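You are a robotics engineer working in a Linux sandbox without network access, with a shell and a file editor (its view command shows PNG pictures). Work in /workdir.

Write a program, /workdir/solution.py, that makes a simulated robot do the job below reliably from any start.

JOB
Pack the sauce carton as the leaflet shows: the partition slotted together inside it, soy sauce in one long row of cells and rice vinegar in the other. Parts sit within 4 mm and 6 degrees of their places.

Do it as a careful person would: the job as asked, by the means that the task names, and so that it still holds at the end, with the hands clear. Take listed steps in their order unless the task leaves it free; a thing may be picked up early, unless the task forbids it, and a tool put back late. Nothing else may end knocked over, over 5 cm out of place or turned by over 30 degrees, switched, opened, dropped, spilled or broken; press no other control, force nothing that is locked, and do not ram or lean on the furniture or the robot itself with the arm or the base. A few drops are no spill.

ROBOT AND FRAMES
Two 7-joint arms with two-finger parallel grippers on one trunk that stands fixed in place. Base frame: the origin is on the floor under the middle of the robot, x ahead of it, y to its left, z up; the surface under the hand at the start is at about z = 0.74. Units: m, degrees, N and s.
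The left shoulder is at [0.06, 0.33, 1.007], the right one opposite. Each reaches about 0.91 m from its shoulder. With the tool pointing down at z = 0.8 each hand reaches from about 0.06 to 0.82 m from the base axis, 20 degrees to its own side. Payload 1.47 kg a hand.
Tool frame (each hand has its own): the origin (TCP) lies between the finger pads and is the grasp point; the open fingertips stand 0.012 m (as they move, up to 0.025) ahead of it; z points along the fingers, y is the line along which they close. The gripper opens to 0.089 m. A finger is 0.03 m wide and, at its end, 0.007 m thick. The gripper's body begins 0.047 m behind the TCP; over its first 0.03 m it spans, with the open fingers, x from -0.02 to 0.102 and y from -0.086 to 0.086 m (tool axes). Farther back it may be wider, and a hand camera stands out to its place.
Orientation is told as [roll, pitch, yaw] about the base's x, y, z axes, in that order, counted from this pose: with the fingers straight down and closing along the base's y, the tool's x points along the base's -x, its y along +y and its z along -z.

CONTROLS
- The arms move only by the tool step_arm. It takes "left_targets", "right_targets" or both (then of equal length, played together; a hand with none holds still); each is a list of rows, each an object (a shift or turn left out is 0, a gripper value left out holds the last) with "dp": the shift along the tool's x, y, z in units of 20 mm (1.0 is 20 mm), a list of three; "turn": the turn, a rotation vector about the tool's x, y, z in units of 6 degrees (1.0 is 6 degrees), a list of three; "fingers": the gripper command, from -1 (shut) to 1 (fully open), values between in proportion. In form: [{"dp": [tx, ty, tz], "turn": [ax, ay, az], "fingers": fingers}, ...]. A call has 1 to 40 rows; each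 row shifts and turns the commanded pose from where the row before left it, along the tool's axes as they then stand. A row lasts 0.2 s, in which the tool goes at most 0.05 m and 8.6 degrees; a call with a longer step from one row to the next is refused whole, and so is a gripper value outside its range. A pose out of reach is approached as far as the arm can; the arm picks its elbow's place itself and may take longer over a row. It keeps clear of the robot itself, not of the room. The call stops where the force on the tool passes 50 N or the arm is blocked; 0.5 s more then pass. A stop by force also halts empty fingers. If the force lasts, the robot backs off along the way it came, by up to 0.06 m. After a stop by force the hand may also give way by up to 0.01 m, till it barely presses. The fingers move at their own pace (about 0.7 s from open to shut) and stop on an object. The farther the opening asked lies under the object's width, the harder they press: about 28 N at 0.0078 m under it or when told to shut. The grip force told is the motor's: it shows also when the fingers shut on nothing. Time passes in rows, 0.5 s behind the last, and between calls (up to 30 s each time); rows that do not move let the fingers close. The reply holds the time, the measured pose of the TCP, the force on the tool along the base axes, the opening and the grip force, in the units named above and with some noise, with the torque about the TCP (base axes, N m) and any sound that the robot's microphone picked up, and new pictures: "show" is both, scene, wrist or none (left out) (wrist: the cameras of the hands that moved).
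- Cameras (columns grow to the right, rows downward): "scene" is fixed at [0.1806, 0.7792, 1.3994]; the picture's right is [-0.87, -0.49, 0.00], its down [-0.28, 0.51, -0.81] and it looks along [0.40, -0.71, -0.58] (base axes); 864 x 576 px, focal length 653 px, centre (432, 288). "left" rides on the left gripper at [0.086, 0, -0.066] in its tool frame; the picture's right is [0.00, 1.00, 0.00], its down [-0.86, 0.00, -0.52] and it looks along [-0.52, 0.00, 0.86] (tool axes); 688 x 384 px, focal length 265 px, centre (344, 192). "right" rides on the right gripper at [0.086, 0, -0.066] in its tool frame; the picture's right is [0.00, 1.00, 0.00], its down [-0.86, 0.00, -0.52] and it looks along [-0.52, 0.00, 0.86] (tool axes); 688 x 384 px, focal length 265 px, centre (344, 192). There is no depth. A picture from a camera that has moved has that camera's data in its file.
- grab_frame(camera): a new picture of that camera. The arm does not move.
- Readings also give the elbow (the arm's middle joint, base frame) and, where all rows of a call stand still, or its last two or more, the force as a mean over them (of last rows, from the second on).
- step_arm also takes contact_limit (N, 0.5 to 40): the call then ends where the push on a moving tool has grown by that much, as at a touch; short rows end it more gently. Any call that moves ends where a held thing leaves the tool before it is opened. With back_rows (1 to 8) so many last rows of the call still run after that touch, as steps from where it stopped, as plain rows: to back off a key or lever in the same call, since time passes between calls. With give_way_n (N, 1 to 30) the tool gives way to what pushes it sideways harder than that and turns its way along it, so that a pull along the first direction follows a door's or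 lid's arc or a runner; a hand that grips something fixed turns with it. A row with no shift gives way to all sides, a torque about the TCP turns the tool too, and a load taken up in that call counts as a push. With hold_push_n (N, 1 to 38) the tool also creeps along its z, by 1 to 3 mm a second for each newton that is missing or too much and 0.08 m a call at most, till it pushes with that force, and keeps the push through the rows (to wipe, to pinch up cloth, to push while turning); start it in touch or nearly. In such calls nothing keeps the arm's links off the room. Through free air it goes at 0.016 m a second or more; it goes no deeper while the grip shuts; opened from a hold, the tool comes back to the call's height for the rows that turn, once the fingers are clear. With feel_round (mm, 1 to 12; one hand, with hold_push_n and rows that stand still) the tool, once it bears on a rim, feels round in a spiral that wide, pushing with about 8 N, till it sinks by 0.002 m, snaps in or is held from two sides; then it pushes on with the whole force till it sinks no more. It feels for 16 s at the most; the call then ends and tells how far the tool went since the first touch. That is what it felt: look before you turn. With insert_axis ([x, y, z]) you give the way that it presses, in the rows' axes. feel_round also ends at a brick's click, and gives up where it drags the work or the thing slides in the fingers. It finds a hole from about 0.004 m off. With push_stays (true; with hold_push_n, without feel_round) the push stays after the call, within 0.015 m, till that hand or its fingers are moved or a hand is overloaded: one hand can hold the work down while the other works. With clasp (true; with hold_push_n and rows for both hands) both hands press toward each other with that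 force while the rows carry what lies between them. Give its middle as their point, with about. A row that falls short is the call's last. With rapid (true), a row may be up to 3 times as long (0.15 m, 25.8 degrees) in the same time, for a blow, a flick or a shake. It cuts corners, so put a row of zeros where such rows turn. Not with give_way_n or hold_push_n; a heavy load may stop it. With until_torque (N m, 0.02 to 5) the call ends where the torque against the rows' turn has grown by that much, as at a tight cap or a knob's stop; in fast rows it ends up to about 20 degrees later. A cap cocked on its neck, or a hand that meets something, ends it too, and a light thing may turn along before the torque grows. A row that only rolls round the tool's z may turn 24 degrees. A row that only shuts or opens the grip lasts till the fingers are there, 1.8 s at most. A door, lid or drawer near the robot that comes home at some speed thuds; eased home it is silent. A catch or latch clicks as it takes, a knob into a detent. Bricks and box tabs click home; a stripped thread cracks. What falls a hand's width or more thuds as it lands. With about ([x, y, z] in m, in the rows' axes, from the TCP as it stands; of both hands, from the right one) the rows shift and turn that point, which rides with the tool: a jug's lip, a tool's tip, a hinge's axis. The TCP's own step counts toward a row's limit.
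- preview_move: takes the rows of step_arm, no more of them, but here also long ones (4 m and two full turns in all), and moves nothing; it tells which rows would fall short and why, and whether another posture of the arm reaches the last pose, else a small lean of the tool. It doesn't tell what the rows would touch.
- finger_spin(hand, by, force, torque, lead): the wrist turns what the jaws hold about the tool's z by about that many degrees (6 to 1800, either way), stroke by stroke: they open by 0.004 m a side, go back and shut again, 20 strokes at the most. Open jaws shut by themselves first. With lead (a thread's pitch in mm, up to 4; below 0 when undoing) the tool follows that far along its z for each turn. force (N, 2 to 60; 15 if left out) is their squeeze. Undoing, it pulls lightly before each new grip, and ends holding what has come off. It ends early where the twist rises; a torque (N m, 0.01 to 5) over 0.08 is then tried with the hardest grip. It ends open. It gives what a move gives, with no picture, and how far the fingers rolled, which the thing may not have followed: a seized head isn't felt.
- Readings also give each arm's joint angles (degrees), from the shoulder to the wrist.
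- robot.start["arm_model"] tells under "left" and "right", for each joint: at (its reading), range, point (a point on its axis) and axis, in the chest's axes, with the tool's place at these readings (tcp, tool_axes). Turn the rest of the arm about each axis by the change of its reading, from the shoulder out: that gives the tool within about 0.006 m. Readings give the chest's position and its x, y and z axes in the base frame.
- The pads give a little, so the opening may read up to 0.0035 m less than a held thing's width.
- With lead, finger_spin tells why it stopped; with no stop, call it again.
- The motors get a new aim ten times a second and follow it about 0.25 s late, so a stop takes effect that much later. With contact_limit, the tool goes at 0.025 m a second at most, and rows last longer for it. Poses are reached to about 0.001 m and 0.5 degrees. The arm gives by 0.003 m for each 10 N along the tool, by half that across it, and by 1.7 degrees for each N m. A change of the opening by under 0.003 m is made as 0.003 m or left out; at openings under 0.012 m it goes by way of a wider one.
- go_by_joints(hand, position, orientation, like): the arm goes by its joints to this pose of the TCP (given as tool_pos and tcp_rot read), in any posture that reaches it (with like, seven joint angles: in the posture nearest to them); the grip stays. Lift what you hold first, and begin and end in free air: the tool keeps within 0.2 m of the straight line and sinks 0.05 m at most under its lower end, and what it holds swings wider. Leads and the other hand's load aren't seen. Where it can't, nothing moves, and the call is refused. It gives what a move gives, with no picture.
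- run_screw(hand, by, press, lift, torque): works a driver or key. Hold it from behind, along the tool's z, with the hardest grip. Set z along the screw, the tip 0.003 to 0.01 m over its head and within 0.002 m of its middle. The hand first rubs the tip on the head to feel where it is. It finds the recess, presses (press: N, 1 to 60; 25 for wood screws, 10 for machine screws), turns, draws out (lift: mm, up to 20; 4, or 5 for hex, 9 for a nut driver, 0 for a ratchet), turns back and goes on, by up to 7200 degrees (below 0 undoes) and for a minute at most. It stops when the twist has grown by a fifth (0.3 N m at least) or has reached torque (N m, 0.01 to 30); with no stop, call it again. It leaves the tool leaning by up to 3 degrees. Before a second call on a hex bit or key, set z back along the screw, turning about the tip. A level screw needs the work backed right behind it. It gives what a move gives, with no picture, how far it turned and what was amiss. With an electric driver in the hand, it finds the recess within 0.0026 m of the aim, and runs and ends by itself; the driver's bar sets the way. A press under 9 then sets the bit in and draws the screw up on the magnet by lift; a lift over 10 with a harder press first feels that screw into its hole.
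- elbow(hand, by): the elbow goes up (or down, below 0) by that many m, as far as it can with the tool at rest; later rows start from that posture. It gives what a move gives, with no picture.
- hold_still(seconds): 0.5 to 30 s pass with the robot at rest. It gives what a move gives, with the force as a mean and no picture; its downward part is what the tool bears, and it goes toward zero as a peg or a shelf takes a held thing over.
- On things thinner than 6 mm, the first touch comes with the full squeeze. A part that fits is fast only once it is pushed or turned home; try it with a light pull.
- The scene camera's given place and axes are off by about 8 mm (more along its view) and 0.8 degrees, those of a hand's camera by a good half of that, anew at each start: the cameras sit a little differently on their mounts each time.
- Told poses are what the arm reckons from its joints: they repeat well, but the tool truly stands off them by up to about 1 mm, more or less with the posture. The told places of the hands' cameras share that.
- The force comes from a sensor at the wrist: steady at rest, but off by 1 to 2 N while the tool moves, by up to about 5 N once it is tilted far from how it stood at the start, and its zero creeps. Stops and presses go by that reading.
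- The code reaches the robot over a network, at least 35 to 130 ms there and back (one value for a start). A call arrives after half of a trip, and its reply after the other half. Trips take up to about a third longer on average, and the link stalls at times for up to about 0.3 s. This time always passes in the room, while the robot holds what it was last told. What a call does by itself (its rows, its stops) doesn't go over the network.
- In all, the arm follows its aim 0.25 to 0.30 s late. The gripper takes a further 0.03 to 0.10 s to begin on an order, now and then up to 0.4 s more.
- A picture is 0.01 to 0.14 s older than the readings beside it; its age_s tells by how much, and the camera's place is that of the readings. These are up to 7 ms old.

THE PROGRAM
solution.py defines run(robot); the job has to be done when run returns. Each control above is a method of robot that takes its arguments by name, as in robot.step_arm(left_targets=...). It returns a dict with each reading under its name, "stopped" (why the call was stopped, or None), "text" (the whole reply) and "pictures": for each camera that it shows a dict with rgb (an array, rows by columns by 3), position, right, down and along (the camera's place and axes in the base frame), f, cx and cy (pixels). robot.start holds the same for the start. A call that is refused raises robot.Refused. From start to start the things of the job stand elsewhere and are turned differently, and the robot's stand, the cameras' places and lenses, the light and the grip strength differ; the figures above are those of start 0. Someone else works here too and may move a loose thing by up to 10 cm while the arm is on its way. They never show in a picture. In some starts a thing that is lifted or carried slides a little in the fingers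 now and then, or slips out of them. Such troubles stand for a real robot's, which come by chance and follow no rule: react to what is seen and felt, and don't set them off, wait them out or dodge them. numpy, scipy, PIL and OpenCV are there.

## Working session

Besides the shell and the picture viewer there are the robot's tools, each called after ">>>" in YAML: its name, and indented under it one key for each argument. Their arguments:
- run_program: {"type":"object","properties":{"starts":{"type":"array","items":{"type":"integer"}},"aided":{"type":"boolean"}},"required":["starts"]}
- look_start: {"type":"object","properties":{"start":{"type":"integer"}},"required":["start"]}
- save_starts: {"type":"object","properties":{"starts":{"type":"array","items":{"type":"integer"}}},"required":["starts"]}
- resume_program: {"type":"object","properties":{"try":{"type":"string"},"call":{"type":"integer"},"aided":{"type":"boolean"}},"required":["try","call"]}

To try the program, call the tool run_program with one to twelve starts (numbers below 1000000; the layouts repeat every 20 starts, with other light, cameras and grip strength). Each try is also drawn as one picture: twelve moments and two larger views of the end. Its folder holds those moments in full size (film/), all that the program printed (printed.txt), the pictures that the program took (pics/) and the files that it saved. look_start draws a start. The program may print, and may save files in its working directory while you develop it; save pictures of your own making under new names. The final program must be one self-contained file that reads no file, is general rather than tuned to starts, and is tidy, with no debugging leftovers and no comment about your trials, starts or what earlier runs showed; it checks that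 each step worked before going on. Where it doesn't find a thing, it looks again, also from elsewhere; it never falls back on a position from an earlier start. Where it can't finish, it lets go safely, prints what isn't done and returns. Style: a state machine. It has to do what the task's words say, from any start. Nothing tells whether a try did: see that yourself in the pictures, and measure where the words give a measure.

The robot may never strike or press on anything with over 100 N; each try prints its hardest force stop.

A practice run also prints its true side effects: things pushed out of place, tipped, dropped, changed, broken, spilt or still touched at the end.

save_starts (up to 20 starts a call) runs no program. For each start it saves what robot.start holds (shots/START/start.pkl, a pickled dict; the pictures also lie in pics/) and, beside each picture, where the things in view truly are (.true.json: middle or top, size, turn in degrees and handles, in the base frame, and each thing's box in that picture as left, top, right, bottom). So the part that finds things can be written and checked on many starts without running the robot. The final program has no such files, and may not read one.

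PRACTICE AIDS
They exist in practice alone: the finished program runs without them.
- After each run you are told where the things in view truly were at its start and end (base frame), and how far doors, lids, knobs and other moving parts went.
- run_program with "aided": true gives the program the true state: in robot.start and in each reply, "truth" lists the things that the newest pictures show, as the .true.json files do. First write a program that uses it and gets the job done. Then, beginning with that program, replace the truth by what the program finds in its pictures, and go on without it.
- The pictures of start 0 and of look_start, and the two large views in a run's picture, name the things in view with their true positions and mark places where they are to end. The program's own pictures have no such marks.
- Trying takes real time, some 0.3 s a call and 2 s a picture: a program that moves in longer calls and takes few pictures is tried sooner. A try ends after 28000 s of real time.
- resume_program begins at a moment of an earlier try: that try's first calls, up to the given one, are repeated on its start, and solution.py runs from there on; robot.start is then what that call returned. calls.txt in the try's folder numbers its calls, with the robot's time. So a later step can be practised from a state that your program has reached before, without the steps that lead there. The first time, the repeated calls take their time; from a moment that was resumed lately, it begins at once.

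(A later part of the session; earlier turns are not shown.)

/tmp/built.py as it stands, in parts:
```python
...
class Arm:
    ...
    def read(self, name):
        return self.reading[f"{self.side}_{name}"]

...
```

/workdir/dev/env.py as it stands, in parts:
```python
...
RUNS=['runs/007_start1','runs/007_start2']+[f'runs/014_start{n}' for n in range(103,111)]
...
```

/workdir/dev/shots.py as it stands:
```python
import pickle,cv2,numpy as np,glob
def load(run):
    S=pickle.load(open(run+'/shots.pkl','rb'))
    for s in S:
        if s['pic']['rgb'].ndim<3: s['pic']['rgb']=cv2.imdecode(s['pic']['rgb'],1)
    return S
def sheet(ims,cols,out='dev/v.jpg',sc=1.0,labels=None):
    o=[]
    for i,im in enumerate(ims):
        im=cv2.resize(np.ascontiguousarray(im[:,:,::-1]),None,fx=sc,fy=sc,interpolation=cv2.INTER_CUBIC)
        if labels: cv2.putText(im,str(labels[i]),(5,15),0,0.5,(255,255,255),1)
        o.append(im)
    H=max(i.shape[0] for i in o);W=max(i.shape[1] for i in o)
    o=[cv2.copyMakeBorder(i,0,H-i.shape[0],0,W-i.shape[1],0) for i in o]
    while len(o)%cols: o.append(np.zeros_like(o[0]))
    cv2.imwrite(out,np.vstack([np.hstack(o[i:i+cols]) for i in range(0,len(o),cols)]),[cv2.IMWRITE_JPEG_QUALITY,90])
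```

```bash
cd /workdir; cat dev/src/c_world.py dev/src/d_view.py
```

```text
# ----------------------------------------------------------------------------------
# What is on the table, and what a hand may run into
# ----------------------------------------------------------------------------------
BOTTLE_PROFILE = np.array([[0.000, 0.0240], [0.075, 0.0240], [0.090, 0.0215], [0.108, 0.0150],
                           [0.120, 0.0125], [0.128, CAP_RADIUS], [0.150, CAP_RADIUS]])
LEAFLET = np.array([0.420, 0.193, 0.265])    # width, and the depth and height of its slope


@dataclass(eq=False)
class Part:
    """A strip or a bottle. Its frame stands in the middle of its foot, z up, and for a
    strip x along its length. `seat` is its place in the carton's frame once it is in."""
    kind: str
    frame: Frame
    seat: np.ndarray = None
    tries: int = 0

    @property
    def is_strip(self):
        return self.kind in STRIP_LENGTH

    @property
    def size(self):
        return np.array([STRIP_LENGTH[self.kind], CARD, STRIP_HEIGHT])

    def balls(self):
        """Balls (x, y, z, radius) in its own frame that together stand for its shape."""
        if self.is_strip:
            half = STRIP_LENGTH[self.kind] / 2 - CARD
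            return np.array([[x, 0, z, CARD] for x in np.linspace(-half, half, 9)
                             for z in np.linspace(CARD, STRIP_HEIGHT - CARD, 4)])
        foot = [[*(0.018 * heading(a))[:2], 0.006, 0.006] for a in range(0, 360, 45)]
        return np.array(foot + [[0, 0, z, BOTTLE_RADIUS] for z in (0.024, 0.05, 0.075)])

    def hulls(self):
        """The corners of convex bodies that together stand for its shape."""
        if self.is_strip:
            return [box_corners(self.frame, self.size)]
        rings = [[r * heading(a) + z * UP for a in range(0, 360, 30)] for z, r in BOTTLE_PROFILE]
        return [self.frame.to_world(np.vstack(piece)) for piece in (rings[:4], rings[3:])]

    def distance(self, points):
        if self.is_strip:
            return box_distance(points, self.frame, self.size)
        local = self.frame.to_local(points)
        side = np.hypot(local[:, 0], local[:, 1]) - np.interp(local[:, 2], *BOTTLE_PROFILE.T)
        end = np.abs(local[:, 2] - BOTTLE_HEIGHT / 2) - BOTTLE_HEIGHT / 2
        return np.hypot(np.maximum(side, 0), np.maximum(end, 0)) + np.minimum(np.maximum(side, end), 0)


def box_distance(points, foot, size):
    """The signed distance from a box whose bottom face is centred on the frame `foot`."""
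    over = np.abs(foot.to_local(points) - size[2] / 2 * UP) - size / 2
    return np.linalg.norm(np.maximum(over, 0), axis=1) + np.minimum(over.max(axis=1), 0)


def box_corners(foot, size):
    return foot.to_world(size * np.array(list(itertools.product((-0.5, 0.5), (-0.5, 0.5), (0, 1)))))


def carton_walls(carton):
    length, width, height = CARTON
    return ([(carton @ upright([0, side * (width - CARD) / 2, 0]), np.array([length, CARD, height]))
             for side in (1, -1)]
            + [(carton @ upright([side * (length - CARD) / 2, 0, 0]), np.array([CARD, width, height]))
               for side in (1, -1)])


def leaflet_board(leaflet):
    """The slanted board as a box; the leaflet's frame is on its front foot, y to its back."""
    slope = np.degrees(np.arctan2(LEAFLET[1], LEAFLET[2]))
    return (leaflet @ Frame(np.zeros(3), turned(roll=-slope)),
            np.array([LEAFLET[0], 0.006, np.hypot(*LEAFLET[1:])]))


def fingertip(opening):
    """How far the fingertips stand ahead of the tool point."""
    return 0.025 - 0.013 * (opening / FULL_OPENING) ** 2


def gripper_balls(opening):
    """Balls (x, y, z, radius) in the tool frame that stand for the gripper and its camera."""
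    half, tip = opening / 2, fingertip(opening)
    finger = [[x, half + r, tip - back, r] for x in (-0.011, 0, 0.011)
              for back, r in ((0.004, 0.004), (0.014, 0.005), (0.026, 0.006), (0.038, 0.007))]
    links = [[x, half + 0.014, tip - 0.052, 0.011] for x in (-0.008, 0.008)]
    links += [[0, 0.028 + 0.7 * half, tip - 0.076, 0.021], [0, 0.038 + 0.5 * half, -0.075, 0.026],
              [0, 0.018, -0.105, 0.040], [0, 0.018, -0.140, 0.040]]
    side = np.array(finger + links)
    rest = [[0.094, 0, -0.079, 0.028], [0.065, 0, -0.110, 0.020], [-0.060, 0, -0.135, 0.030],
            [0, 0, -0.190, 0.050], [0, 0, -0.250, 0.065]]
    return np.vstack([side, side * [1, -1, 1, 1], rest])


def moved_balls(frame, balls):
    return np.column_stack([frame.to_world(balls[:, :3]), balls[:, 3]])


@dataclass
class World:
    carton: Frame = None
    holder: Frame = None
    leaflet: Frame = None
    parts: list = field(default_factory=list)

    def loose(self, kind):
        return [part for part in self.parts if part.kind == kind and part.seat is None]

    def packed(self, *kinds):
        return [part for part in self.parts if part.seat is not None and (not kinds or part.kind in kinds)]

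    def move_carton(self, carton):
        """Take in a new place of the carton; what is packed goes with it."""
        if self.carton is not None:
            carton = upright(carton.p, self.carton.yaw + wrap(carton.yaw - self.carton.yaw, 180))
            for part in self.packed():
                part.frame = carton @ self.carton.inverse() @ part.frame
        self.carton = carton

    def boxes(self):
        boxes = carton_walls(self.carton) if self.carton else []
        if self.holder:
            boxes.append((self.holder, HOLDER))
        if self.leaflet:
            boxes.append(leaflet_board(self.leaflet))
        return boxes

    def hulls(self, without=()):
        return ([box_corners(*box) for box in self.boxes()]
                + [hull for part in self.parts if part not in without for hull in part.hulls()])

    def clearance(self, balls, without=()):
        """The smallest gap between these balls and anything on the table."""
        points = balls[:, :3]
        distances = [points[:, 2] - TABLE]
        distances += [box_distance(points, *box) for box in self.boxes()]
        distances += [part.distance(points) for part in self.parts if part not in without]
        return float((np.min(distances, axis=0) - balls[:, 3]).min())

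    def clearance_along(self, poses, balls, without=()):
        steps = [poses[0]] + waypoints(poses, 0.012, 6.0)
        return self.clearance(np.vstack([moved_balls(pose.frame, balls) for pose in steps]), without)


def seats(kind):
    """The places of this kind of part in the carton's frame."""
    if kind == "long":
        return [np.array([0, 0, CARD])]
    if kind == "short":
        return [np.array([k * CELL[0], 0, CARD]) for k in (0, 1, -1)]
    row = 0.5 if kind == "soy" else -0.5
    return [np.array([k * CELL[0], row * CELL[1], CARD]) for k in (-1.5, -0.5, 0.5, 1.5)]


# ----------------------------------------------------------------------------------
# Pictures
# ----------------------------------------------------------------------------------
def ramp(values, zero, one):
    return np.clip((values - zero) / (one - zero), 0, 1)


def pick_pixels(image, pixels, outside=0.0):
    """The image's values at these (column, row) places, of any array shape."""
    flat = pixels.reshape(-1, 2)
    values = ndimage.map_coordinates(image, flat[:, ::-1].T, order=1, cval=outside)
    return values.reshape(pixels.shape[:-1])


def told_camera(picture):
    axes = np.column_stack([picture["right"], picture["down"], picture["along"]])
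    return Frame(np.array(picture["position"], float), Rotation.from_matrix(axes).as_matrix())


class View:
    """A picture of a hand's camera; `mount` is the camera's frame in the tool frame."""

    def __init__(self, picture, tool, opening, mount):
        self.rgb, self.tool, self.opening, self.mount = picture["rgb"], tool, opening, mount
        self.focal, self.centre = picture["f"], np.array([picture["cx"], picture["cy"]]) - 0.5

    @property
    def camera(self):
        return self.tool @ self.mount

    def project(self, points):
        local = self.camera.to_local(points)
        return self.centre + self.focal * local[..., :2] / np.maximum(local[..., 2:], 0.01)

    @cached_property
    def cues(self):
        """Per pixel: brightness in three senses, and how well it fits each known colour."""
        rgb = self.rgb.astype(np.float32) / 255
        hue, saturation, value = cv2.split(cv2.cvtColor(cv2.GaussianBlur(rgb, (0, 0), 0.8), cv2.COLOR_RGB2HSV))
        hue = wrap(hue - 90) + 90
        lit = ramp(value, 0.08, 0.14)
        table = ramp(hue, 75, 100) * ramp(hue, 210, 190) * ramp(saturation, 0.08, 0.14) * lit
        return {
            "grey": rgb.mean(axis=2),
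            "tan": rgb[..., 0],
            "warm": rgb[..., 0] - 0.8 * rgb[..., 2],
            "table": table,
            "card": ramp(hue, 12, 20) * ramp(hue, 52, 44) * ramp(saturation, 0.15, 0.24)
                    * ramp(saturation, 0.72, 0.60) * lit,
            "soy": ramp(np.abs(hue), 22, 14) * ramp(saturation, 0.30, 0.45) * lit,
            "vinegar": ramp(np.abs(hue - 50), 16, 10) * ramp(saturation, 0.50, 0.62) * lit,
            "paper": ramp(saturation, 0.22, 0.14) * ramp(value, 0.25, 0.35),
        }

    def free_sight(self, hulls=(), height=TABLE):
        """1 where a point at this height is hidden neither by the gripper nor by one of
        the hulls (the corners of convex things), else 0."""
        mask = np.ones(self.rgb.shape[:2], np.float32)
        for *centre, radius in moved_balls(self.tool, gripper_balls(self.opening)):
            depth = self.camera.to_local(centre)[2]
            if depth > 1.5 * radius:
                pixel = self.project(np.array(centre)).astype(int)
                cv2.circle(mask, tuple(pixel), int(1.3 * self.focal * radius / depth), 0, -1)
        for hull in hulls:
            if hull[:, 2].max() > height + 0.003 and self.camera.to_local(hull)[:, 2].max() > 0.02:
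                pixels = np.clip(self.project(np.maximum(hull, [-9, -9, height])), -5000, 5000)
                cv2.fillConvexPoly(mask, cv2.convexHull(pixels.astype(np.int32)), 0)
        return cv2.erode(mask, np.ones((7, 7)), borderType=cv2.BORDER_CONSTANT, borderValue=0)


# ----------------------------------------------------------------------------------
# Fitting the outline of a known shape to pictures
# ----------------------------------------------------------------------------------
@dataclass(frozen=True, eq=False)
class Outline:
    """Short pieces of line on a thing, in its own frame, anticlockwise from above.

    With a width, each is the middle of a band that is brighter in `cue` than what lies
    beside it (or, if `rough`, more patterned); without, an edge that is brighter inside.
    """
    points: np.ndarray
    steps: np.ndarray
    cue: str
    width: float = 0.0
    rough: bool = False


def outline_through(corners, spacing, closed=True, **looks):
    corners = np.array(corners, float)
    points, steps = [], []
    for a, b in list(zip(corners, np.roll(corners, -1, axis=0)))[:None if closed else -1]:
        count = max(1, round(np.linalg.norm(b - a) / spacing))
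        points += [a + (k + 0.5) / count * (b - a) for k in range(count)]
        steps += [(b - a) / count] * count
    return Outline(np.array(points), np.array(steps), **looks)


def rectangle(length, width, z):
    return [(x * length / 2, y * width / 2, z) for x, y in ((1, 1), (-1, 1), (-1, -1), (1, -1))]


RIM = outline_through(rectangle(*CARTON[:2] - CARD, CARTON[2]), 0.009, cue="tan", width=CARD)
HOLDER_TOP = outline_through(rectangle(*HOLDER), 0.012, cue="warm")
CAP_TOP = outline_through([CAP_RADIUS * heading(a) + BOTTLE_HEIGHT * UP for a in range(0, 360, 15)], 1, cue="warm")
LEAFLET_EDGE = outline_through([(x * LEAFLET[0] / 2, up * LEAFLET[1], up * LEAFLET[2])
                                for x, up in ((1, 1), (-1, 1), (-1, 0), (1, 0))], 0.02, cue="grey")
STRIP_TOP = {kind: outline_through([(x * length / 2, 0, STRIP_HEIGHT) for x in (-1, 1)], 0.011, closed=False,
                                   cue="tan", width=0.9 * CARD, rough=True)
             for kind, length in STRIP_LENGTH.items()}


class Scan:
    """How well one picture shows the outline at each sideways offset from where a
    frame puts it: one row of `response` for each visible piece."""

    STEP = 0.5

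    def __init__(self, view, outline, frame, sight, reach):
        points, steps = frame.to_world(outline.points), outline.steps @ frame.R.T
        pixels = view.project(points)
        along = view.project(points + steps / 2) - view.project(points - steps / 2)
        seen = (pick_pixels(sight, pixels) > 0.5) & (view.camera.to_local(points)[:, 2] > 0.03)
        self.view, self.points, self.pixels = view, outline.points[seen], pixels[seen]
        self.normals = unit(along[seen]) @ np.array([[0.0, 1.0], [-1.0, 0.0]])
        outer = points[seen] + outline.width / 2 * unit(np.cross(steps[seen], UP))
        half = np.abs(self.across(view.project(outer) - self.pixels))[:, None]
        self.offsets = np.arange(-reach, reach + 0.1, self.STEP)
        spread = np.linspace(-0.45, 0.45, 13 if outline.rough else 5)[:, None] * along[seen, None]

        def profile(offsets):
            places = self.pixels[:, None, None] + spread[:, None] + offsets[..., None, None] * self.normals[:, None, None]
            values = pick_pixels(view.cues[outline.cue], places)
            return np.abs(np.diff(values, axis=2)).mean(axis=2) if outline.rough else values.mean(axis=2)

        def fall(offsets):
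            return np.maximum(profile(offsets - 0.8) - profile(offsets + 0.8), 0)

        def rise(offsets):
            return np.maximum(profile(offsets + 0.8) - profile(offsets - 0.8), 0)

        if outline.rough:
            inside = sum(profile(self.offsets + k * half) for k in (-0.6, 0, 0.6)) / 3
            beside = np.maximum(*(profile(self.offsets + k * (1.5 * half + 1)) for k in (-1, 1)))
            strength = np.maximum(inside - beside, 0)
        elif outline.width:
            strength = np.sqrt(rise(self.offsets - half) * fall(self.offsets + half))
        else:
            strength = fall(self.offsets + half)
        self.response = strength / (0.06 * np.median(view.cues["grey"][::8, ::8]))

    def across(self, shifts):
        return (shifts * self.normals).sum(axis=-1)

    def offsets_at(self, frame):
        return self.across(self.view.project(frame.to_world(self.points)) - self.pixels)

    def peaks(self):
        """The best offset of each piece, and a weight that is 0 where nothing shows."""
        rows = np.arange(len(self.response))
        best = np.clip(self.response.argmax(axis=1), 1, len(self.offsets) - 2)
        left, top, right = (self.response[rows, best + k] for k in (-1, 0, 1))
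        shift = (right - left) / np.maximum(2 * (2 * top - left - right), 1e-9)
        weights = ramp(top, 0.4, 1.2) * (top >= np.maximum(left, right))
        return self.offsets[best] + self.STEP * np.clip(shift, -1, 1), weights


def nudged(frame, change):
    """An upright frame moved by (x, y) in mm along its own axes, and turned by degrees."""
    return frame @ upright([change[0] / 1000, change[1] / 1000, 0], change[2])


@dataclass
class Fit:
    frame: Frame
    seen: int           # pieces of the outline in sight
    support: float      # the share of them that the pictures bear out
    doubt: np.ndarray   # how loosely that fixes x, y (mm) and yaw (degrees)


def fit_outline(views, outline, frame, hulls=(), window=(6, 6, 3)):
    """Place an upright thing near `frame`, within the window (mm, mm, degrees)."""
    height = frame.to_world(outline.points)[:, 2].min()
    sights = [view.free_sight(hulls, height) for view in views]
    window = np.array(window, float)

    def scans(reach):
        found = [Scan(view, outline, frame, sight, reach) for view, sight in zip(views, sights)]
        return [scan for scan in found if len(scan.points)]

    def slopes(scan):
        return np.column_stack([scan.offsets_at(nudged(frame, step)) for step in np.eye(3)])

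    near = scans(0.0)
    if not near:
        return Fit(frame, 0, 0.0, np.full(3, np.inf))
    gains = np.vstack([slopes(scan) for scan in near])
    counts = np.clip(np.ceil(window * np.abs(gains).max(axis=0) / 1.5), 0, 9).astype(int)
    tried = np.array(list(itertools.product(*(np.arange(-n, n + 1) * w / max(n, 1) for n, w in zip(counts, window)))))
    reach = min(np.ceil(np.abs(gains @ tried.T).max()) + 1, 45)
    response = np.tanh(np.vstack([scan.response for scan in scans(reach)]) / 1.5)
    response = ndimage.maximum_filter1d(response, 3, axis=1)
    columns = np.clip(np.rint((gains @ tried.T + reach) / Scan.STEP), 0, response.shape[1] - 1).astype(int)
    scores = np.take_along_axis(response, columns, axis=1).mean(axis=0)
    frame = nudged(frame, tried[np.argmax(scores - 0.02 * np.linalg.norm(tried / np.maximum(window, 1e-3), axis=1))])

    for reach in (3.5, 2.0):
        near = scans(reach)
        if not near:
            return Fit(frame, 0, 0.0, np.full(3, np.inf))
        gains = np.vstack([slopes(scan) for scan in near])
        offsets, weights = np.hstack([scan.peaks() for scan in near])
        change, trust = np.zeros(3), weights
        for scale in (2.0, 1.0, 0.6, 0.4):
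            trust = weights / (1 + ((offsets - gains @ change) / scale) ** 2)
            information = gains.T @ (trust[:, None] * gains) + np.diag(1 / np.maximum(window, 1e-3) ** 2)
            change = np.linalg.solve(information, gains.T @ (trust * offsets))
        frame = nudged(frame, change)
    support = np.mean(weights * (np.abs(offsets - gains @ change) < 1.0))
    return Fit(frame, len(offsets), support, np.sqrt(np.diag(np.linalg.inv(information))))


def calibrate(views, things, hulls):
    """Find what a camera's told place is off by, from its views of things (pairs of an
    outline and a rough frame). Sets the views' mount and returns it."""
    told = views[0].mount

    def unpack(values):
        mount = told @ Frame(values[:3] / 1000, Rotation.from_rotvec(values[3:6], degrees=True).as_matrix())
        return mount, [nudged(frame, change) for (_, frame), change in zip(things, values[6:].reshape(-1, 3))]

    def misfit(values):
        mount, frames = unpack(values)
        for view in views:
            view.mount = mount
        rows = [weights * (scan.offsets_at(frames[index]) - offsets) for index, scan, offsets, weights in marks]
        return np.concatenate(rows + [0.3 * values[:6] / [5, 5, 5, 0.5, 0.5, 0.5]])

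    marks = []
    for (index, (outline, frame)), view in itertools.product(enumerate(things), views):
        fit = fit_outline([view], outline, frame, hulls, (14, 14, 3))
        if fit.seen >= 25 and fit.support > 0.4:
            scan = Scan(view, outline, fit.frame, view.free_sight(hulls, fit.frame.to_world(outline.points)[0, 2]), 4)
            marks.append((index, scan, *scan.peaks()))
    values = np.zeros(6 + 3 * len(things))
    for reach in (3, 2):
        values = least_squares(misfit, values, loss="soft_l1", f_scale=0.3).x
        misfit(values)
        frames = unpack(values)[1]
        scans = [(index, Scan(scan.view, things[index][0], frames[index],
                              scan.view.free_sight(hulls, frames[index].to_world(scan.points)[0, 2]), reach))
                 for index, scan, *_ in marks]
        marks = [(index, scan, *scan.peaks()) for index, scan in scans]
    result = least_squares(misfit, values, loss="cauchy", f_scale=0.3)
    misfit(result.x)
    return unpack(result.x)[0], result
```

```bash
cd /workdir; cat dev/src/d_vsearch.py dev/src/e_plan.py dev/env.py
```

```text
# ----------------------------------------------------------------------------------
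# Searching the table
# ----------------------------------------------------------------------------------
MAP_STEP = 0.004
MAP = np.stack(np.meshgrid(np.arange(0.1, 1.12, MAP_STEP), np.arange(-0.84, 0.76, MAP_STEP), indexing="ij"), axis=-1)


def patch(x0, x1, y0, y1):
    """Points that fill a rectangle."""
    return np.array(list(itertools.product(*(np.linspace(a, b, int((b - a) / 0.004) + 1) for a, b in ((x0, x1), (y0, y1))))))


def border(length, width, out):
    return outline_through(rectangle(length + 2 * out, width + 2 * out, 0), 0.004, cue="").points[:, :2]


def ring(radius):
    return np.array([radius * heading(a)[:2] for a in range(0, 360, 20)])


def box_pattern(size):
    inside = patch(-size[0] / 2 + CARD, size[0] / 2 - CARD, -size[1] / 2 + CARD, size[1] / 2 - CARD)
    return [("card", size[2], 1.0, inside), ("table", size[2], -2.0, inside), ("table", size[2], 1.0, border(*size[:2], 0.008))]


def leaflet_pattern():
    half, layers = LEAFLET[0] / 2, []
    for share in (0.04, 0.3, 0.6):
        y, z = share * LEAFLET[1:]
        beside = np.vstack([patch(side * half + side * 0.02 - 0.01, side * half + side * 0.02 + 0.01, y, y) for side in (1, -1)])
        layers += [("paper", z, 1.0, patch(-half, half, y, y)), ("table", z, -1.0, patch(-half, half, y, y)),
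                   ("table", z, 0.5, beside)]
    return layers + [("table", 0.0, 1.0, patch(-half, half, -0.02, -0.01))]


def bottle_pattern(kind):
    return [(kind, BOTTLE_HEIGHT, 1.0, np.vstack([ring(0.004), ring(0.009)])), (kind, BOTTLE_HEIGHT, -1.0, ring(0.022)),
            (kind, 0.132, 0.3, ring(0.005)), (kind, 0.114, 0.3, ring(0.005)),
            ("table", 0.0, 0.5, ring(0.040)), ("table", 0.03, -0.7, ring(0.012))]


def plan_view(views, cue, height, hulls):
    """A map of the cue at this height over the table. The table counts as seen through
    a place if any picture sees it there; other cues are averaged."""
    points = np.dstack([MAP, np.full(MAP.shape[:2], TABLE + height)])
    values, weights = [], []
    for view in views:
        pixels = view.project(points).astype(np.float32)
        steep = unit(view.camera.p - points)[..., 2]
        weights.append(cv2.remap(view.free_sight(hulls, TABLE + height), pixels, None, cv2.INTER_LINEAR) * ramp(steep, 0.3, 0.8))
        values.append(cv2.remap(view.cues[cue], pixels, None, cv2.INTER_LINEAR))
    if cue == "table":
        return np.max(np.multiply(values, np.greater(weights, 0.1)), axis=0).astype(np.float32)
    return (np.multiply(values, weights).sum(axis=0) / (np.sum(weights, axis=0) + 0.15)).astype(np.float32)


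def search(views, pattern, yaws, count, apart, hulls=()):
    """The frames, with their scores and best first, at which a pattern fits the views.
    Each layer of a pattern is a cue, a height, a weight and the points to try it at."""
    maps = {layer[:2]: None for layer in pattern}
    maps = {key: plan_view(views, *key, hulls) for key in maps}
    scores = np.zeros((len(yaws), *MAP.shape[:2]), np.float32)
    for (index, yaw), (cue, height, weight, points) in itertools.product(enumerate(yaws), pattern):
        cells = np.rint(points @ turned(yaw)[:2, :2].T / MAP_STEP).astype(int)
        reach = np.abs(cells).max()
        kernel = np.zeros((2 * reach + 1, 2 * reach + 1), np.float32)
        np.add.at(kernel, tuple((cells + reach).T), weight / len(cells))
        scores[index] += cv2.filter2D(maps[cue, height], -1, kernel, borderType=cv2.BORDER_CONSTANT)
    best, found = scores.max(axis=0), []
    for _ in range(count):
        cell = np.unravel_index(best.argmax(), best.shape)
        found.append((upright(at_height(MAP[cell], TABLE), yaws[scores[:, cell[0], cell[1]].argmax()]), best[cell]))
        best[np.linalg.norm(MAP - MAP[cell], axis=-1) < apart] = -9
    return found


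# ----------------------------------------------------------------------------------
# Planning
# ----------------------------------------------------------------------------------
STRIP_GRIP = STRIP_HEIGHT - 0.008        # the tool point's height on a strip
BOTTLE_GRIP = BOTTLE_HEIGHT - 0.010      # and on a bottle
PARTITION_TOP = TABLE + CARD + STRIP_HEIGHT
WINDS = (180, 150, 210, 120, 240, 90, 270, 60, 300)


def highest(arm, pose, z):
    """The pose raised to z, or as near to that as the arm reaches."""
    while z > pose.p[2] and arm.slack(pose.at_height(z)) < 0:
        z -= 0.01
    return pose.at_height(max(z, pose.p[2]))


def route(world, arm, start, goal, balls, without=()):
    """The lowest path from start to goal (up, across, down) that is in reach and keeps
    the balls, given in the tool frame, clear of everything; None if there is none."""
    ends = min(world.clearance(moved_balls(pose.frame, balls), without) for pose in (start, goal))
    wanted = min(0.014, ends - 0.001)
    middle = start.toward(goal, 0.5)
    inward = unit(at_height(arm.shoulder - middle.p, 0))
    across = np.cross(UP, unit(at_height(goal.p - start.p, 0)))
    detours = [None, 0.08 * inward, 0.09 * across, -0.09 * across, 0.18 * inward, -0.12 * inward]
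    for detour in detours:
        for z in max(start.p[2], goal.p[2]) + np.array([0, 0.02, 0.045, 0.075, 0.11, 0.15, 0.2]):
            via = [] if detour is None else [middle.shifted(detour).at_height(z)]
            path = [start, highest(arm, start, z), *via, highest(arm, goal, z), goal]
            path = [start] + [b for a, b in zip(path, path[1:]) if not same_pose(a, b)]
            if len(path) == 1:
                return [goal]
            steps = waypoints(path, 0.04, 15.0)
            lowest_slack = min(0.0, arm.slack(start))
            if (all(arm.slack(pose) >= lowest_slack for pose in steps)
                    and world.clearance_along(path, balls, without) >= wanted):
                return path[1:]
    return None


def same_pose(a, b):
    return np.linalg.norm(a.p - b.p) < 1e-5 and abs(a.yaw - b.yaw) + abs(a.pitch - b.pitch) < 1e-3


def open_width(part):
    return 0.030 if part.is_strip else 0.050


def grasps(arm, part, frame, pitch):
    """The poses in which the arm could hold this part, standing upright at `frame`."""
    if part.is_strip:
        point = frame.p + STRIP_GRIP * UP
        poses = [arm.unwound(Pose(point, frame.yaw + flip, pitch)) for flip in (0, 180)]
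        return sorted(poses, key=lambda pose: abs(arm.wind(pose) - 180))
    point = frame.p + BOTTLE_GRIP * UP
    return [Pose(point, arm.yaw_for(point, wind), pitch) for wind in WINDS]


def is_free(world, arm, pose, rise, opening, part):
    """Whether the hand can come down to this pose from `rise` above it."""
    above = pose.shifted(rise * UP)
    return (min(arm.slack(pose), arm.slack(above)) >= 0.004
            and world.clearance_along([above, pose], gripper_balls(opening), [part]) >= 0.003)


@dataclass
class Carry:
    """A way to take a part to a place: the hand's poses at both ends."""
    arm: Arm
    pick: Pose
    place: Pose


def hover_rise(part, target):
    """How far over its place a part is held before it goes in."""
    clear = TABLE + CARTON[2] if part.kind == "long" else PARTITION_TOP
    return clear + 0.016 - target.p[2]


def plan_carry(world, arms, part, target, pitches=(0, 15, 25, 33, 40)):
    """The least tilted grasp with which an arm can take the part to the target frame."""
    lift = 0.05
    rise = hover_rise(part, target)
    stop_short = 0.036 if part.kind == "short" else 0.0
    release = 0.016 if part.is_strip else 0.040
    for pitch, arm in itertools.product(pitches, arms):
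        picks = [pose for pose in grasps(arm, part, part.frame, pitch)
                 if is_free(world, arm, pose, 0.07, open_width(part), part)][:2]
        if not picks:
            continue
        places = [pose for pose in grasps(arm, part, target, pitch)
                  if is_free(world, arm, pose.shifted(stop_short * UP), rise - stop_short, release, part)][:2]
        for pick, place in itertools.product(picks, places):
            balls = np.vstack([gripper_balls(0.03), moved_balls(pick.frame.inverse() @ part.frame, part.balls())])
            if route(world, arm, pick.shifted(lift * UP), place.shifted(rise * UP), balls, [part]):
                return Carry(arm, pick, place)
    return None


import sys,pickle,json,glob,time,os
sys.path.insert(0,'/workdir/dev')
from shots import *
_parts=sorted(glob.glob('/workdir/dev/src/*.py'))
open('/tmp/built.py','w').write(''.join(open(f).read() for f in _parts))
sys.path.insert(0,'/tmp')
from built import *
np.set_printoptions(suppress=True,linewidth=170)
def tframe(t): return upright(np.array(t['centre'])-t['size'][2]/2*UP,t['yaw'])
def tfind(T,name): return [t for t in T if name in t['name']]
RUNS=['runs/007_start1','runs/007_start2']+[f'runs/014_start{n}' for n in range(103,111)]
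KIND={'long partition strip':'long','short partition strip':'short','soy sauce bottle':'soy','rice vinegar bottle':'vinegar'}
def tworld(*Ts):
    W=World()
    for T in Ts:
        for t in T:
            if 'carton' in t['name']: W.carton=tframe(t)
            elif 'holder' in t['name']: W.holder=tframe(t)
            elif 'leaflet' in t['name']: W.leaflet=upright(at_height(t['centre'],TABLE),t['yaw'])@upright([0,-0.0965,0])
            elif not any(np.linalg.norm(p.frame.p-tframe(t).p)<0.01 for p in W.parts): W.parts.append(Part(KIND[t['name']],tframe(t)))
    return W
def mvec(m): return np.r_[m.p*1e3,Rotation.from_matrix(m.R).as_rotvec(degrees=True)]
def delta(a,b,per=180): return np.r_[a.to_local(b.p)[:2]*1e3,wrap(b.yaw-a.yaw,per)]
def draw(v,items,gamma=0.6):
    im=(np.clip((v.rgb/255.)**gamma,0,1)*255).astype(np.uint8); im=cv2.resize(im,None,fx=2,fy=2,interpolation=cv2.INTER_CUBIC)
    for pts,col in items:
        for u in v.project(pts):
            if np.abs(u).max()<3000: cv2.circle(im,tuple(np.rint(u*2+0.5).astype(int)),1,col,-1)
    return im

NOM=Frame(np.array([0.0863,0,-0.066]),Rotation.from_matrix([[0,-0.8549,-0.5188],[1,0,0],[0,-0.5188,0.8549]]).as_matrix())
def mk(s,m=NOM): return View(s['pic'],Frame(s['p'],s['R']),s['w'],m)
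def mounts(run,S=None):
    f='/tmp/mount_'+run.replace('/','_')+'.pkl'
    if not os.path.exists(f):
        S=S or load(run); pre=[s for s in S if s['tag'] in('survey','carton','holder')]; W=tworld(*[s['truth'] for s in pre]); M={}
        for cam in ('left','right'):
            m=calibrate([mk(s) for s in pre if s['cam']==cam],[(RIM,W.carton),(HOLDER_TOP,W.holder)],W.hulls())
            m=m[0] if isinstance(m,tuple) else m; M[cam]=(m.p,m.R)
        pickle.dump(M,open(f,'wb'))
    return {k:Frame(*v) for k,v in pickle.load(open(f,'rb')).items()}
```

```bash
cd /workdir; cat dev/aided2.py
```

```text
import pickle
shots=[]
def run(robot):
    try: job(robot)
    except Exception as e:
        import traceback; open('log.txt','a').write(traceback.format_exc())
    for s in shots: s['pic']['rgb']=cv2.imencode('.png',s['pic']['rgb'])[1]
    pickle.dump(shots,open('shots.pkl','wb'))
def job(robot):
    L,R=Arm(robot,'left'),Arm(robot,'right')
    log=open('log.txt','w')
    def P(*a): print(*a,file=log,flush=True)
    W=World(); state={'truth':robot.start['truth'],'last':robot.start}
    KIND={'long partition strip':'long','short partition strip':'short','soy sauce bottle':'soy','rice vinegar bottle':'vinegar'}
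    def frame(t): return upright(np.array(t['centre'])-t['size'][2]/2*UP,t['yaw'])
    def update(T,add=False):
        for t in T:
            if t['name']=='open sauce carton':
                f=upright(at_height(t['centre'],TABLE),t['yaw'])
                if W.carton is not None and gap(f.p,W.carton.p)>0.006: P('   MOVED carton',np.round(f.p-W.carton.p,3),wrap(f.yaw-W.carton.yaw,180))
                W.move_carton(f)
            elif t['name']=='strip holder':
                f=frame(t)
                if W.holder is not None and gap(f.p,W.holder.p)>0.004: P('   MOVED holder',np.round(f.p-W.holder.p,3))
                W.holder=f
            elif t['name']=='leaflet':
                f=upright(at_height(t['centre'],TABLE),t['yaw'])@upright([0,-0.0965,0])
                if W.leaflet is not None and gap(f.p,W.leaflet.p)>0.004: P('   MOVED leaflet',np.round(f.p-W.leaflet.p,3))
                W.leaflet=f
        for name,k in KIND.items():
            ts=[t for t in T if t['name']==name]; ps=[p for p in W.parts if p.kind==k]
            pairs=sorted([(np.linalg.norm(frame(t).p-p.frame.p),i,j) for i,t in enumerate(ts) for j,p in enumerate(ps)]); ui=set();uj=set()
            for d,i,j in pairs:
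                if i in ui or j in uj or (add and d>0.01): continue
                ui.add(i);uj.add(j)
                if d>0.005 and ps[j] is not state.get('held'): P('   MOVED',k,np.round(ps[j].frame.p,3),np.round(frame(ts[i]).p-ps[j].frame.p,3),ts[i]['tilt'],'hand',np.round(state['arm'].tool.p,3))
                ps[j].frame=frame(ts[i]); ps[j].t=ts[i]
            for i,t in enumerate(ts):
                if i not in ui and add: p=Part(k,frame(t)); p.t=t; W.parts.append(p)
    def shot(arm,tag,add=False,cam=None):
        r=robot.grab_frame(camera=cam or arm.side); state['arm']=arm
        pic=dict(r['pictures'][cam or arm.side])
        shots.append(dict(cam=cam or arm.side,tag=tag,pic=pic,truth=r['truth'],p=arm.tool.p,R=arm.tool.R,w=arm.opening)); update(r['truth'],add)
    def go(arm,*poses,**k):
        state['arm']=arm
        try: return arm.go(*poses,**k)
        finally:
            h=state.get('held')
            if h is not None: h.frame=arm.tool@state['rel']
            update(arm.reading['truth'])
            extra=[l for l in arm.reading['text'].split('\n') if not l.startswith(('left','right','chest','t:','stop'))]
            if extra: P('     text',extra)
            if h is not None:
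                v=arm.tool.to_local(h.t['centre'])*1e3
                if np.abs(v-state['v']).max()>1.7 or abs(h.t['tilt']-state['tilt'])>1.5: P('     SLIDE t',arm.reading['t'],'z',round(arm.tool.p[2],3),state['phase'],np.round(v-state['v'],1),'tilt',h.t['tilt'],'w',arm.opening,arm.read('grasp_force'))
                state['v']=v; state['tilt']=h.t['tilt']
    def travel(arm,goal,opening=None,load=None):
        b=gripper_balls(max(arm.opening,opening or 0))
        if load: b=np.vstack([b,moved_balls(state['rel'],load.balls())])
        r=route(W,arm,arm.aim,goal,b,[load])
        if r is None: raise Setback('no route')
        go(arm,*r,opening=opening)
    def park(a):
        p=np.array([0.30,a.sign*0.50,1.10]); travel(a,Pose(p,a.yaw_for(p,180)))
    def campose(a,target,wind,pitch,dist,row=0.0):
        y=a.yaw_for(target,wind); F=Pose(np.zeros(3),y,pitch).frame
        ray=F.R@unit(np.array([-0.517,0,0.856])+row*np.array([-0.856,0,-0.517]))
        return Pose(target-dist*ray-F.R@[0.086,0,-0.066],y,pitch)
    def stand(a):
        def grey(tag):
            shot(a,tag); return cv2.cvtColor(shots[-1]['pic']['rgb'],cv2.COLOR_RGB2GRAY).astype(np.float32)
        def offset(ref):
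            g=grey('free long'); m=cv2.matchTemplate(g[10:160,260:428],ref,cv2.TM_CCOEFF_NORMED); _,v,_,(x,y)=cv2.minMaxLoc(m)
            return int(x+260-c0)
        for k in range(12):
            g=grey('down long'); e=np.abs(np.diff(g[20:150,300:390],axis=0)).sum(0); c0=300+int(np.argmax(np.convolve(e,np.ones(20),'same')))-12; ref=g[20:150,c0:c0+24]
            a.set_fingers(0.007); robot.hold_still(seconds=2.0); a.set_fingers(0.0125); robot.hold_still(seconds=1.5); b=[offset(ref)]
            if abs(b[0])<=7: b.append(offset(ref))
            P('    stand',k,b)
            if len(b)==2 and abs(b[0]-b[1])<=1: return
            a.set_fingers(0); q=a.aim
            if k%2: a.go(q.shifted(0.004*UP),speed=0.04); a.go(q.shifted(-0.003*UP),touch=2.5)
    update(robot.start['truth'],True); state['arm']=L
    for a in (L,R):
        p=np.array([0.30,a.sign*0.50,1.10]); a.go(highest(a,a.aim,1.10),Pose(p,a.yaw_for(p,180)))
    shot(L,'scene',True,'scene')
    for a,pts in ((R,[(0.46,-0.46),(0.72,-0.36),(0.50,-0.10)]),(L,[(0.52,0.38),(0.70,0.12),(0.45,0.02)])):
        for x,y in pts:
            a.go(campose(a,np.array([x,y,TABLE]),180,31,0.47)); shot(a,'survey',True)
        n=0
        for wind,pitch,dist in ((75,12,0.27),(180,20,0.25),(285,12,0.27)):
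            for pull in (0,0.04,0.08,0.12):
                q=campose(a,W.carton.p+0.066*UP,wind,pitch,dist,-0.15); q=q.shifted(pull*unit(at_height(a.shoulder-q.p,0)))
                if a.slack(q)>0 and W.clearance(moved_balls(q.frame,gripper_balls(0.089)))>0.02:
                    try: travel(a,q); shot(a,'carton',True)
                    except Setback as e: P('view',e)
                    break
        if a is L:
            for wind,pitch,dist in ((180,20,0.27),(95,15,0.25)):
                q=campose(a,W.holder.p+0.09*UP,wind,pitch,dist,-0.15)
                if a.slack(q)>0:
                    try: travel(a,q); shot(a,'holder',True)
                    except Setback as e: P('view',e)
        else: park(a)
    P('found',[(k,len(W.loose(k))) for k in KIND.values()],W.leaflet is not None,W.holder is not None)
    if W.carton.R[:2,1]@np.array([1.0,0.4])<0: W.carton=W.carton@upright([0,0,0],180)
    cur=L; nshots=0
    def tgt(kind,seat): return W.carton@upright(seat,90 if kind=='short' else 0)
    for kind in ('long','short','soy','vinegar'):
        S=seats(kind)
        if kind in('soy','vinegar'): S.sort(key=lambda s:-gap(W.carton.to_world(s),R.shoulder))
        for seat in S:
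            for attempt in range(3):
                plan=None
                for arms in ([L],) if kind in STRIP_LENGTH else ([R],[L]):
                    for part in sorted(W.loose(kind),key=lambda p:gap(p.frame.p,W.carton.p)):
                        if part.t['tilt']>8 or part.tries>2: continue
                        plan=plan_carry(W,arms,part,tgt(kind,seat))
                        if plan: break
                    if plan: break
                if not plan: P(kind,seat,'NO PLAN'); break
                a=plan.arm; part.tries+=1
                P(kind,np.round(seat[:2],3),a.side,'pitch',plan.pick.pitch,'winds',round(a.wind(plan.pick)),round(a.wind(plan.place)),'t',a.reading['t'])
                try:
                    if a is not cur: park(cur); cur=a
                    p0=part.frame.p
                    travel(a,plan.pick.shifted(0.07*UP),open_width(part)); shot(a,'above '+kind)
                    if gap(p0,part.frame.p)>0.003: continue
                    go(a,a.corrected(plan.pick.shifted(0.04*UP)),speed=0.1)
                    if gap(p0,part.frame.p)>0.003: P('  late move'); continue
                    if go(a,a.corrected(plan.pick),touch=8): raise Setback('touch on way down')
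                    a.set_fingers(0); shot(a,'gripped '+kind)
                    state.update(held=part,rel=a.tool.inverse()@part.frame,v=a.tool.to_local(part.t['centre'])*1e3,tilt=part.t['tilt'],phase='lift')
                    for dz in (0.012,0.025,0.05): go(a,plan.pick.shifted(dz*UP),speed=0.04)
                    state['phase']='carry'; shot(a,'lifted '+kind)
                    rise=hover_rise(part,tgt(kind,seat)); c0=W.carton
                    travel(a,plan.place.shifted(rise*UP),load=part); shot(a,'hover '+kind)
                    state['phase']='insert'
                    if gap(c0.p,W.carton.p)>0.003:
                        pl=[q for q in grasps(a,part,tgt(kind,seat),plan.pick.pitch) if a.slack(q.shifted(rise*UP))>0]
                        plan.place=min(pl,key=lambda q:abs(q.yaw-a.aim.yaw)); travel(a,plan.place.shifted(rise*UP),load=part)
                    goal=replace(plan.place,p=at_height(tgt(kind,seat).p,plan.place.p[2]))
                    for off in (0,0.0015,-0.0015,0.003,-0.003):
                        g=goal.shifted(off*heading(goal.yaw))
                        a.settle(g.shifted((rise-0.008)*UP))
                        if kind=='short' and off==0:
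                            if go(a,a.corrected(g.shifted(0.068*UP)),touch=2.5): P('   early touch')
                            shot(a,'entry short')
                        hit=go(a,a.corrected(g.shifted(-0.004*UP)),touch=2.5 if part.is_strip else 4)
                        short=a.tool.p[2]-g.p[2]; P('   in: off',off,hit,round(short,4))
                        if short<(0.048 if kind=='short' else 0.035): break
                        go(a,g.shifted(rise*UP),speed=0.05)
                    state['held']=None
                    if kind=='long': stand(a)
                    a.set_fingers(0.03 if kind=='long' else 0.016 if part.is_strip else 0.04); part.frame=tgt(kind,seat); part.seat=seat
                    go(a,highest(a,a.aim,0.90 if part.is_strip else 0.95),speed=0.08); shot(a,'placed '+kind)
                    e=tgt(kind,seat).to_local(part.frame.p); P('   end',np.round(e*1e3,1),round(wrap(part.frame.yaw-tgt(kind,seat).yaw,180)) if part.is_strip else '',part.t['tilt'])
                    break
                except Setback as e:
                    P('   SETBACK',e,'t',a.reading['t'],np.round(a.tool.p,3),'w',a.opening,state.get('phase'))
                    held=state.get('held'); a.reading=robot.hold_still(seconds=2.0); shot(a,'setback'); state['held']=None
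                    P('     part now',part.t['centre'],part.t['tilt'],'was',np.round(p0,3),a.opening)
                    a.set_fingers(open_width(part))
                    try: go(a,highest(a,a.aim,max(a.aim.p[2],0.97)))
                    except Setback as e: P('   ',e)
                    shot(a,'setback2'); P('     part now',part.t['centre'],part.t['tilt'])
                    if part.t['tilt']>10:
                        for wind in (180,100,260):
                            q=campose(a,np.array(part.t['centre']),wind,25,0.33)
                            if a.slack(q)>0:
                                try: travel(a,q); shot(a,'fallen')
                                except Setback as e: P('   ',e)
                        if part.is_strip: raise SystemError
    try:
        q=campose(cur,W.carton.p+0.12*UP,180,31,0.27); travel(cur,q); shot(cur,'final'); park(cur)
    except Setback as e: P(e)
    shot(cur,'final',cam='scene')
```

```bash
cd /workdir; cat dev/shots.py; cat dev/exp_posture.py; ls runs; ls runs/014_start104; cat runs/014_start104/log.txt | head -70
```

```text
import pickle,cv2,numpy as np,glob
def load(run):
    S=pickle.load(open(run+'/shots.pkl','rb'))
    for s in S:
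        if s['pic']['rgb'].ndim<3: s['pic']['rgb']=cv2.imdecode(s['pic']['rgb'],1)
    return S
def sheet(ims,cols,out='dev/v.jpg',sc=1.0,labels=None):
    o=[]
    for i,im in enumerate(ims):
        im=cv2.resize(np.ascontiguousarray(im[:,:,::-1]),None,fx=sc,fy=sc,interpolation=cv2.INTER_CUBIC)
        if labels: cv2.putText(im,str(labels[i]),(5,15),0,0.5,(255,255,255),1)
        o.append(im)
    H=max(i.shape[0] for i in o);W=max(i.shape[1] for i in o)
    o=[cv2.copyMakeBorder(i,0,H-i.shape[0],0,W-i.shape[1],0) for i in o]
    while len(o)%cols: o.append(np.zeros_like(o[0]))
    cv2.imwrite(out,np.vstack([np.hstack(o[i:i+cols]) for i in range(0,len(o),cols)]),[cv2.IMWRITE_JPEG_QUALITY,90])

def run(robot):
    L,R=Arm(robot,'left'),Arm(robot,'right'); log=open('log.txt','w')
    def P(*a,**k): print(*a,file=log,flush=True,**k)
    P(robot.start['arm_model']['right']['range'], robot.start['arm_model']['right']['axis'][0],robot.start['arm_model']['left']['axis'][0])
    def show(a,tag):
        w=a.tool.p-a.tool_length*a.tool.R[:,2]-a.shoulder; e=np.array(a.read('elbow'))-a.shoulder; side=np.cross(UP,unit(at_height(w,0)))
        P(tag.ljust(8),'b',round(bearing(a.tool.p-a.shoulder)),'wind',round(a.wind(a.pose)),np.round(a.read('joint angles')).astype(int),'side',round(e@side,3),'up',round(e[2],3),np.round(a.tool.p,3),[l for l in a.reading['text'].split('\n') if 'out of reach' in l or 'elbow ' in l])
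    def to(a,x,y,z,wind=180,pitch=0,tag='go'):
        p=np.array([x,y,z])
        try: a.go(Pose(p,a.yaw_for(p,wind),pitch))
        except Setback as e: P(e)
        show(a,tag)
    to(L,0.3,0.5,1.1)
    show(R,'start'); to(R,0.3,-0.5,1.1)
    seq=[(0.46,-0.46,1.15,180,31),(0.68,-0.36,1.15,180,31),(0.50,-0.10,1.15,180,31),(0.42,0.1,1.05,75,12),(0.42,0.1,1.05,285,12),(0.3,-0.5,1.1,180,0),(0.53,-0.03,1.05,180,0),(0.49,0.13,1.0,180,0),(0.3,-0.4,1.05,180,0),(0.49,0.13,1.0,180,0)]
    for q in seq: to(R,*q)
    R.reading=robot.elbow(hand='right',by=0.2); show(R,'elbow+')
    to(R,0.3,-0.5,1.1); R.reading=robot.elbow(hand='right',by=0.2); show(R,'elbow+')
    j=R.read('joint angles'); b=bearing(R.tool.p-R.shoulder)
    R.reading=robot.go_by_joints(hand='right',position=list(R.read('tool_pos')),orientation=list(R.read('tcp_rot')),like=[b,j[1],0,j[3],0,j[5],0]); show(R,'like'); P(R.reading['t'],R.reading['text'][-200:])
    R.aim=R.pose
    for q in seq: to(R,*q)
    P('with elbow calls')
    for q in seq[5:]+seq[5:]:
        to(R,*q); R.reading=robot.elbow(hand='right',by=0.2); show(R,'  elbow+')
002_start0
003_start0
004_start0
004_start20
004_start40
006_start20
007_start1
007_start2
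008_start1
009_start1
010_start1
011_start1
011_start2
012_start2
013_start1
013_start2
014_start103
014_start104
014_start105
014_start106
014_start107
014_start108
014_start109
014_start110
015_start110
016_start110
calls.txt
film
film.png
log.txt
pics
printed.txt
shots.pkl
solution.py
found [('long', 1), ('short', 3), ('soy', 4), ('vinegar', 4)] True True
long [0. 0.] left pitch 0 winds 93 117 t 62.7
   in: off 0 True 0.0003
    stand 0 [4, 4]
   end [-0. -2.  0.] 0 0
short [0. 0.] left pitch 0 winds 101 207 t 92.5
     SLIDE t 107.4 z 0.932 carry [-0.4 -1.8 -0.1] tilt 1 w 0.004 25.6
   in: off 0 True 0.0332
   end [-2.  2.  0.] 0 0
short [0.056 0.   ] left pitch 0 winds 266 211 t 116.3
   in: off 0 True 0.0331
   end [-2.   0.2  0. ] 0 0
short [-0.056  0.   ] left pitch 0 winds 267 202 t 141.4
   in: off 0 True 0.0333
   end [-1.  -1.3  0. ] 0 0
soy [-0.084  0.028] right pitch 15 winds 180 180 t 38.0
   in: off 0 True -0.0006
   end [-0.6 -0.2  0. ]  0
soy [-0.028  0.028] right pitch 15 winds 180 180 t 197.0
   in: off 0 True 0.0006
   end [ 1.1 -1.2  0. ]  0
soy [0.028 0.028] right pitch 0 winds 180 180 t 221.1
   in: off 0 True -0.0005
   end [ 0.9 -0.2  0. ]  0
soy [0.084 0.028] right pitch 0 winds 180 180 t 246.3
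   in: off 0 True -0.0001
   end [ 0.6 -1.2  0. ]  0
vinegar [-0.084 -0.028] right pitch 15 winds 180 180 t 271.4
   in: off 0 True 0.0008
   end [-0.6  0.3  0. ]  0
vinegar [-0.028 -0.028] right pitch 15 winds 180 180 t 294.6
   in: off 0 True -0.0004
   end [0.1 1.3 0. ]  0
vinegar [ 0.028 -0.028] right pitch 0 winds 180 180 t 319.1
   in: off 0 True 0.0003
   end [-1.1  0.3  0. ]  0
vinegar [ 0.084 -0.028] right pitch 33 winds 180 180 t 341.9
   in: off 0 True -0.0004
   end [-1.4  0.3  0. ]  0
```

View /workdir/start0/pics/000_scene.png

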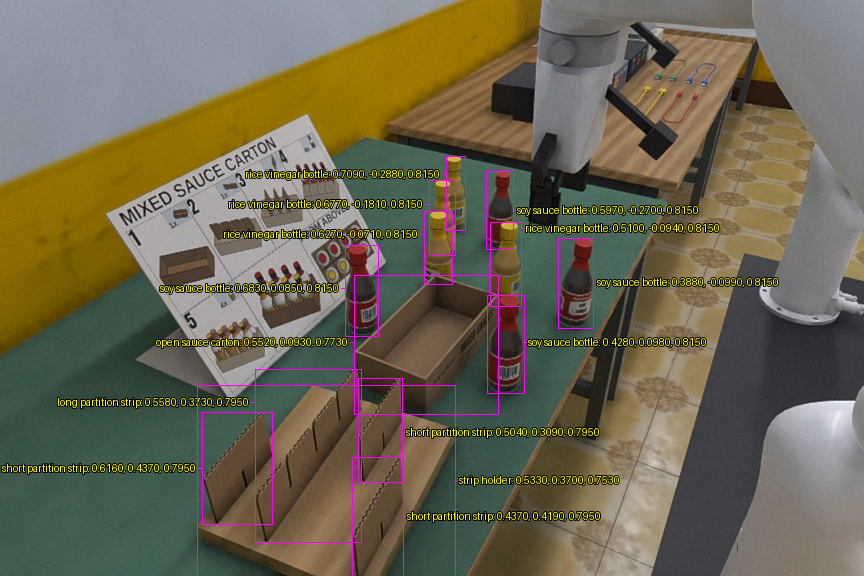

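```bash
cd /workdir; cat > /tmp/t.py <<'E'
exec(open('dev/env.py').read())
S=load(RUNS[3])
print([(i,s['tag']) for i,s in enumerate(S)][:60])
sel=[s for s in S if s['tag'] in ('above long','gripped long','hover long','placed long')][:4]+[s for s in S if s['tag'] in ('above short','gripped short','hover short','entry short')][4:8]
sheet([(np.clip((s['pic']['rgb']/255.)**0.7,0,1)*255).astype(np.uint8) for s in sel],2,labels=[s['tag'] for s in sel])
E
python3 /tmp/t.py
```

```text
[(0, 'scene'), (1, 'survey'), (2, 'survey'), (3, 'survey'), (4, 'carton'), (5, 'carton'), (6, 'carton'), (7, 'survey'), (8, 'survey'), (9, 'survey'), (10, 'carton'), (11, 'carton'), (12, 'carton'), (13, 'holder'), (14, 'holder'), (15, 'above long'), (16, 'gripped long'), (17, 'lifted long'), (18, 'hover long'), (19, 'down long'), (20, 'free long'), (21, 'free long'), (22, 'placed long'), (23, 'above short'), (24, 'gripped short'), (25, 'lifted short'), (26, 'hover short'), (27, 'entry short'), (28, 'placed short'), (29, 'above short'), (30, 'gripped short'), (31, 'lifted short'), (32, 'hover short'), (33, 'entry short'), (34, 'placed short'), (35, 'above short'), (36, 'gripped short'), (37, 'lifted short'), (38, 'hover short'), (39, 'entry short'), (40, 'placed short'), (41, 'above soy'), (42, 'gripped soy'), (43, 'lifted soy'), (44, 'hover soy'), (45, 'placed soy'), (46, 'above soy'), (47, 'gripped soy'), (48, 'lifted soy'), (49, 'hover soy'), (50, 'placed soy'), (51, 'above soy'), (52, 'gripped soy'), (53, 'lifted soy'), (54, 'hover soy'), (55, 'placed soy'), (56, 'above soy'), (57, 'gripped soy'), (58, 'lifted soy'), (59, 'hover soy')]
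```

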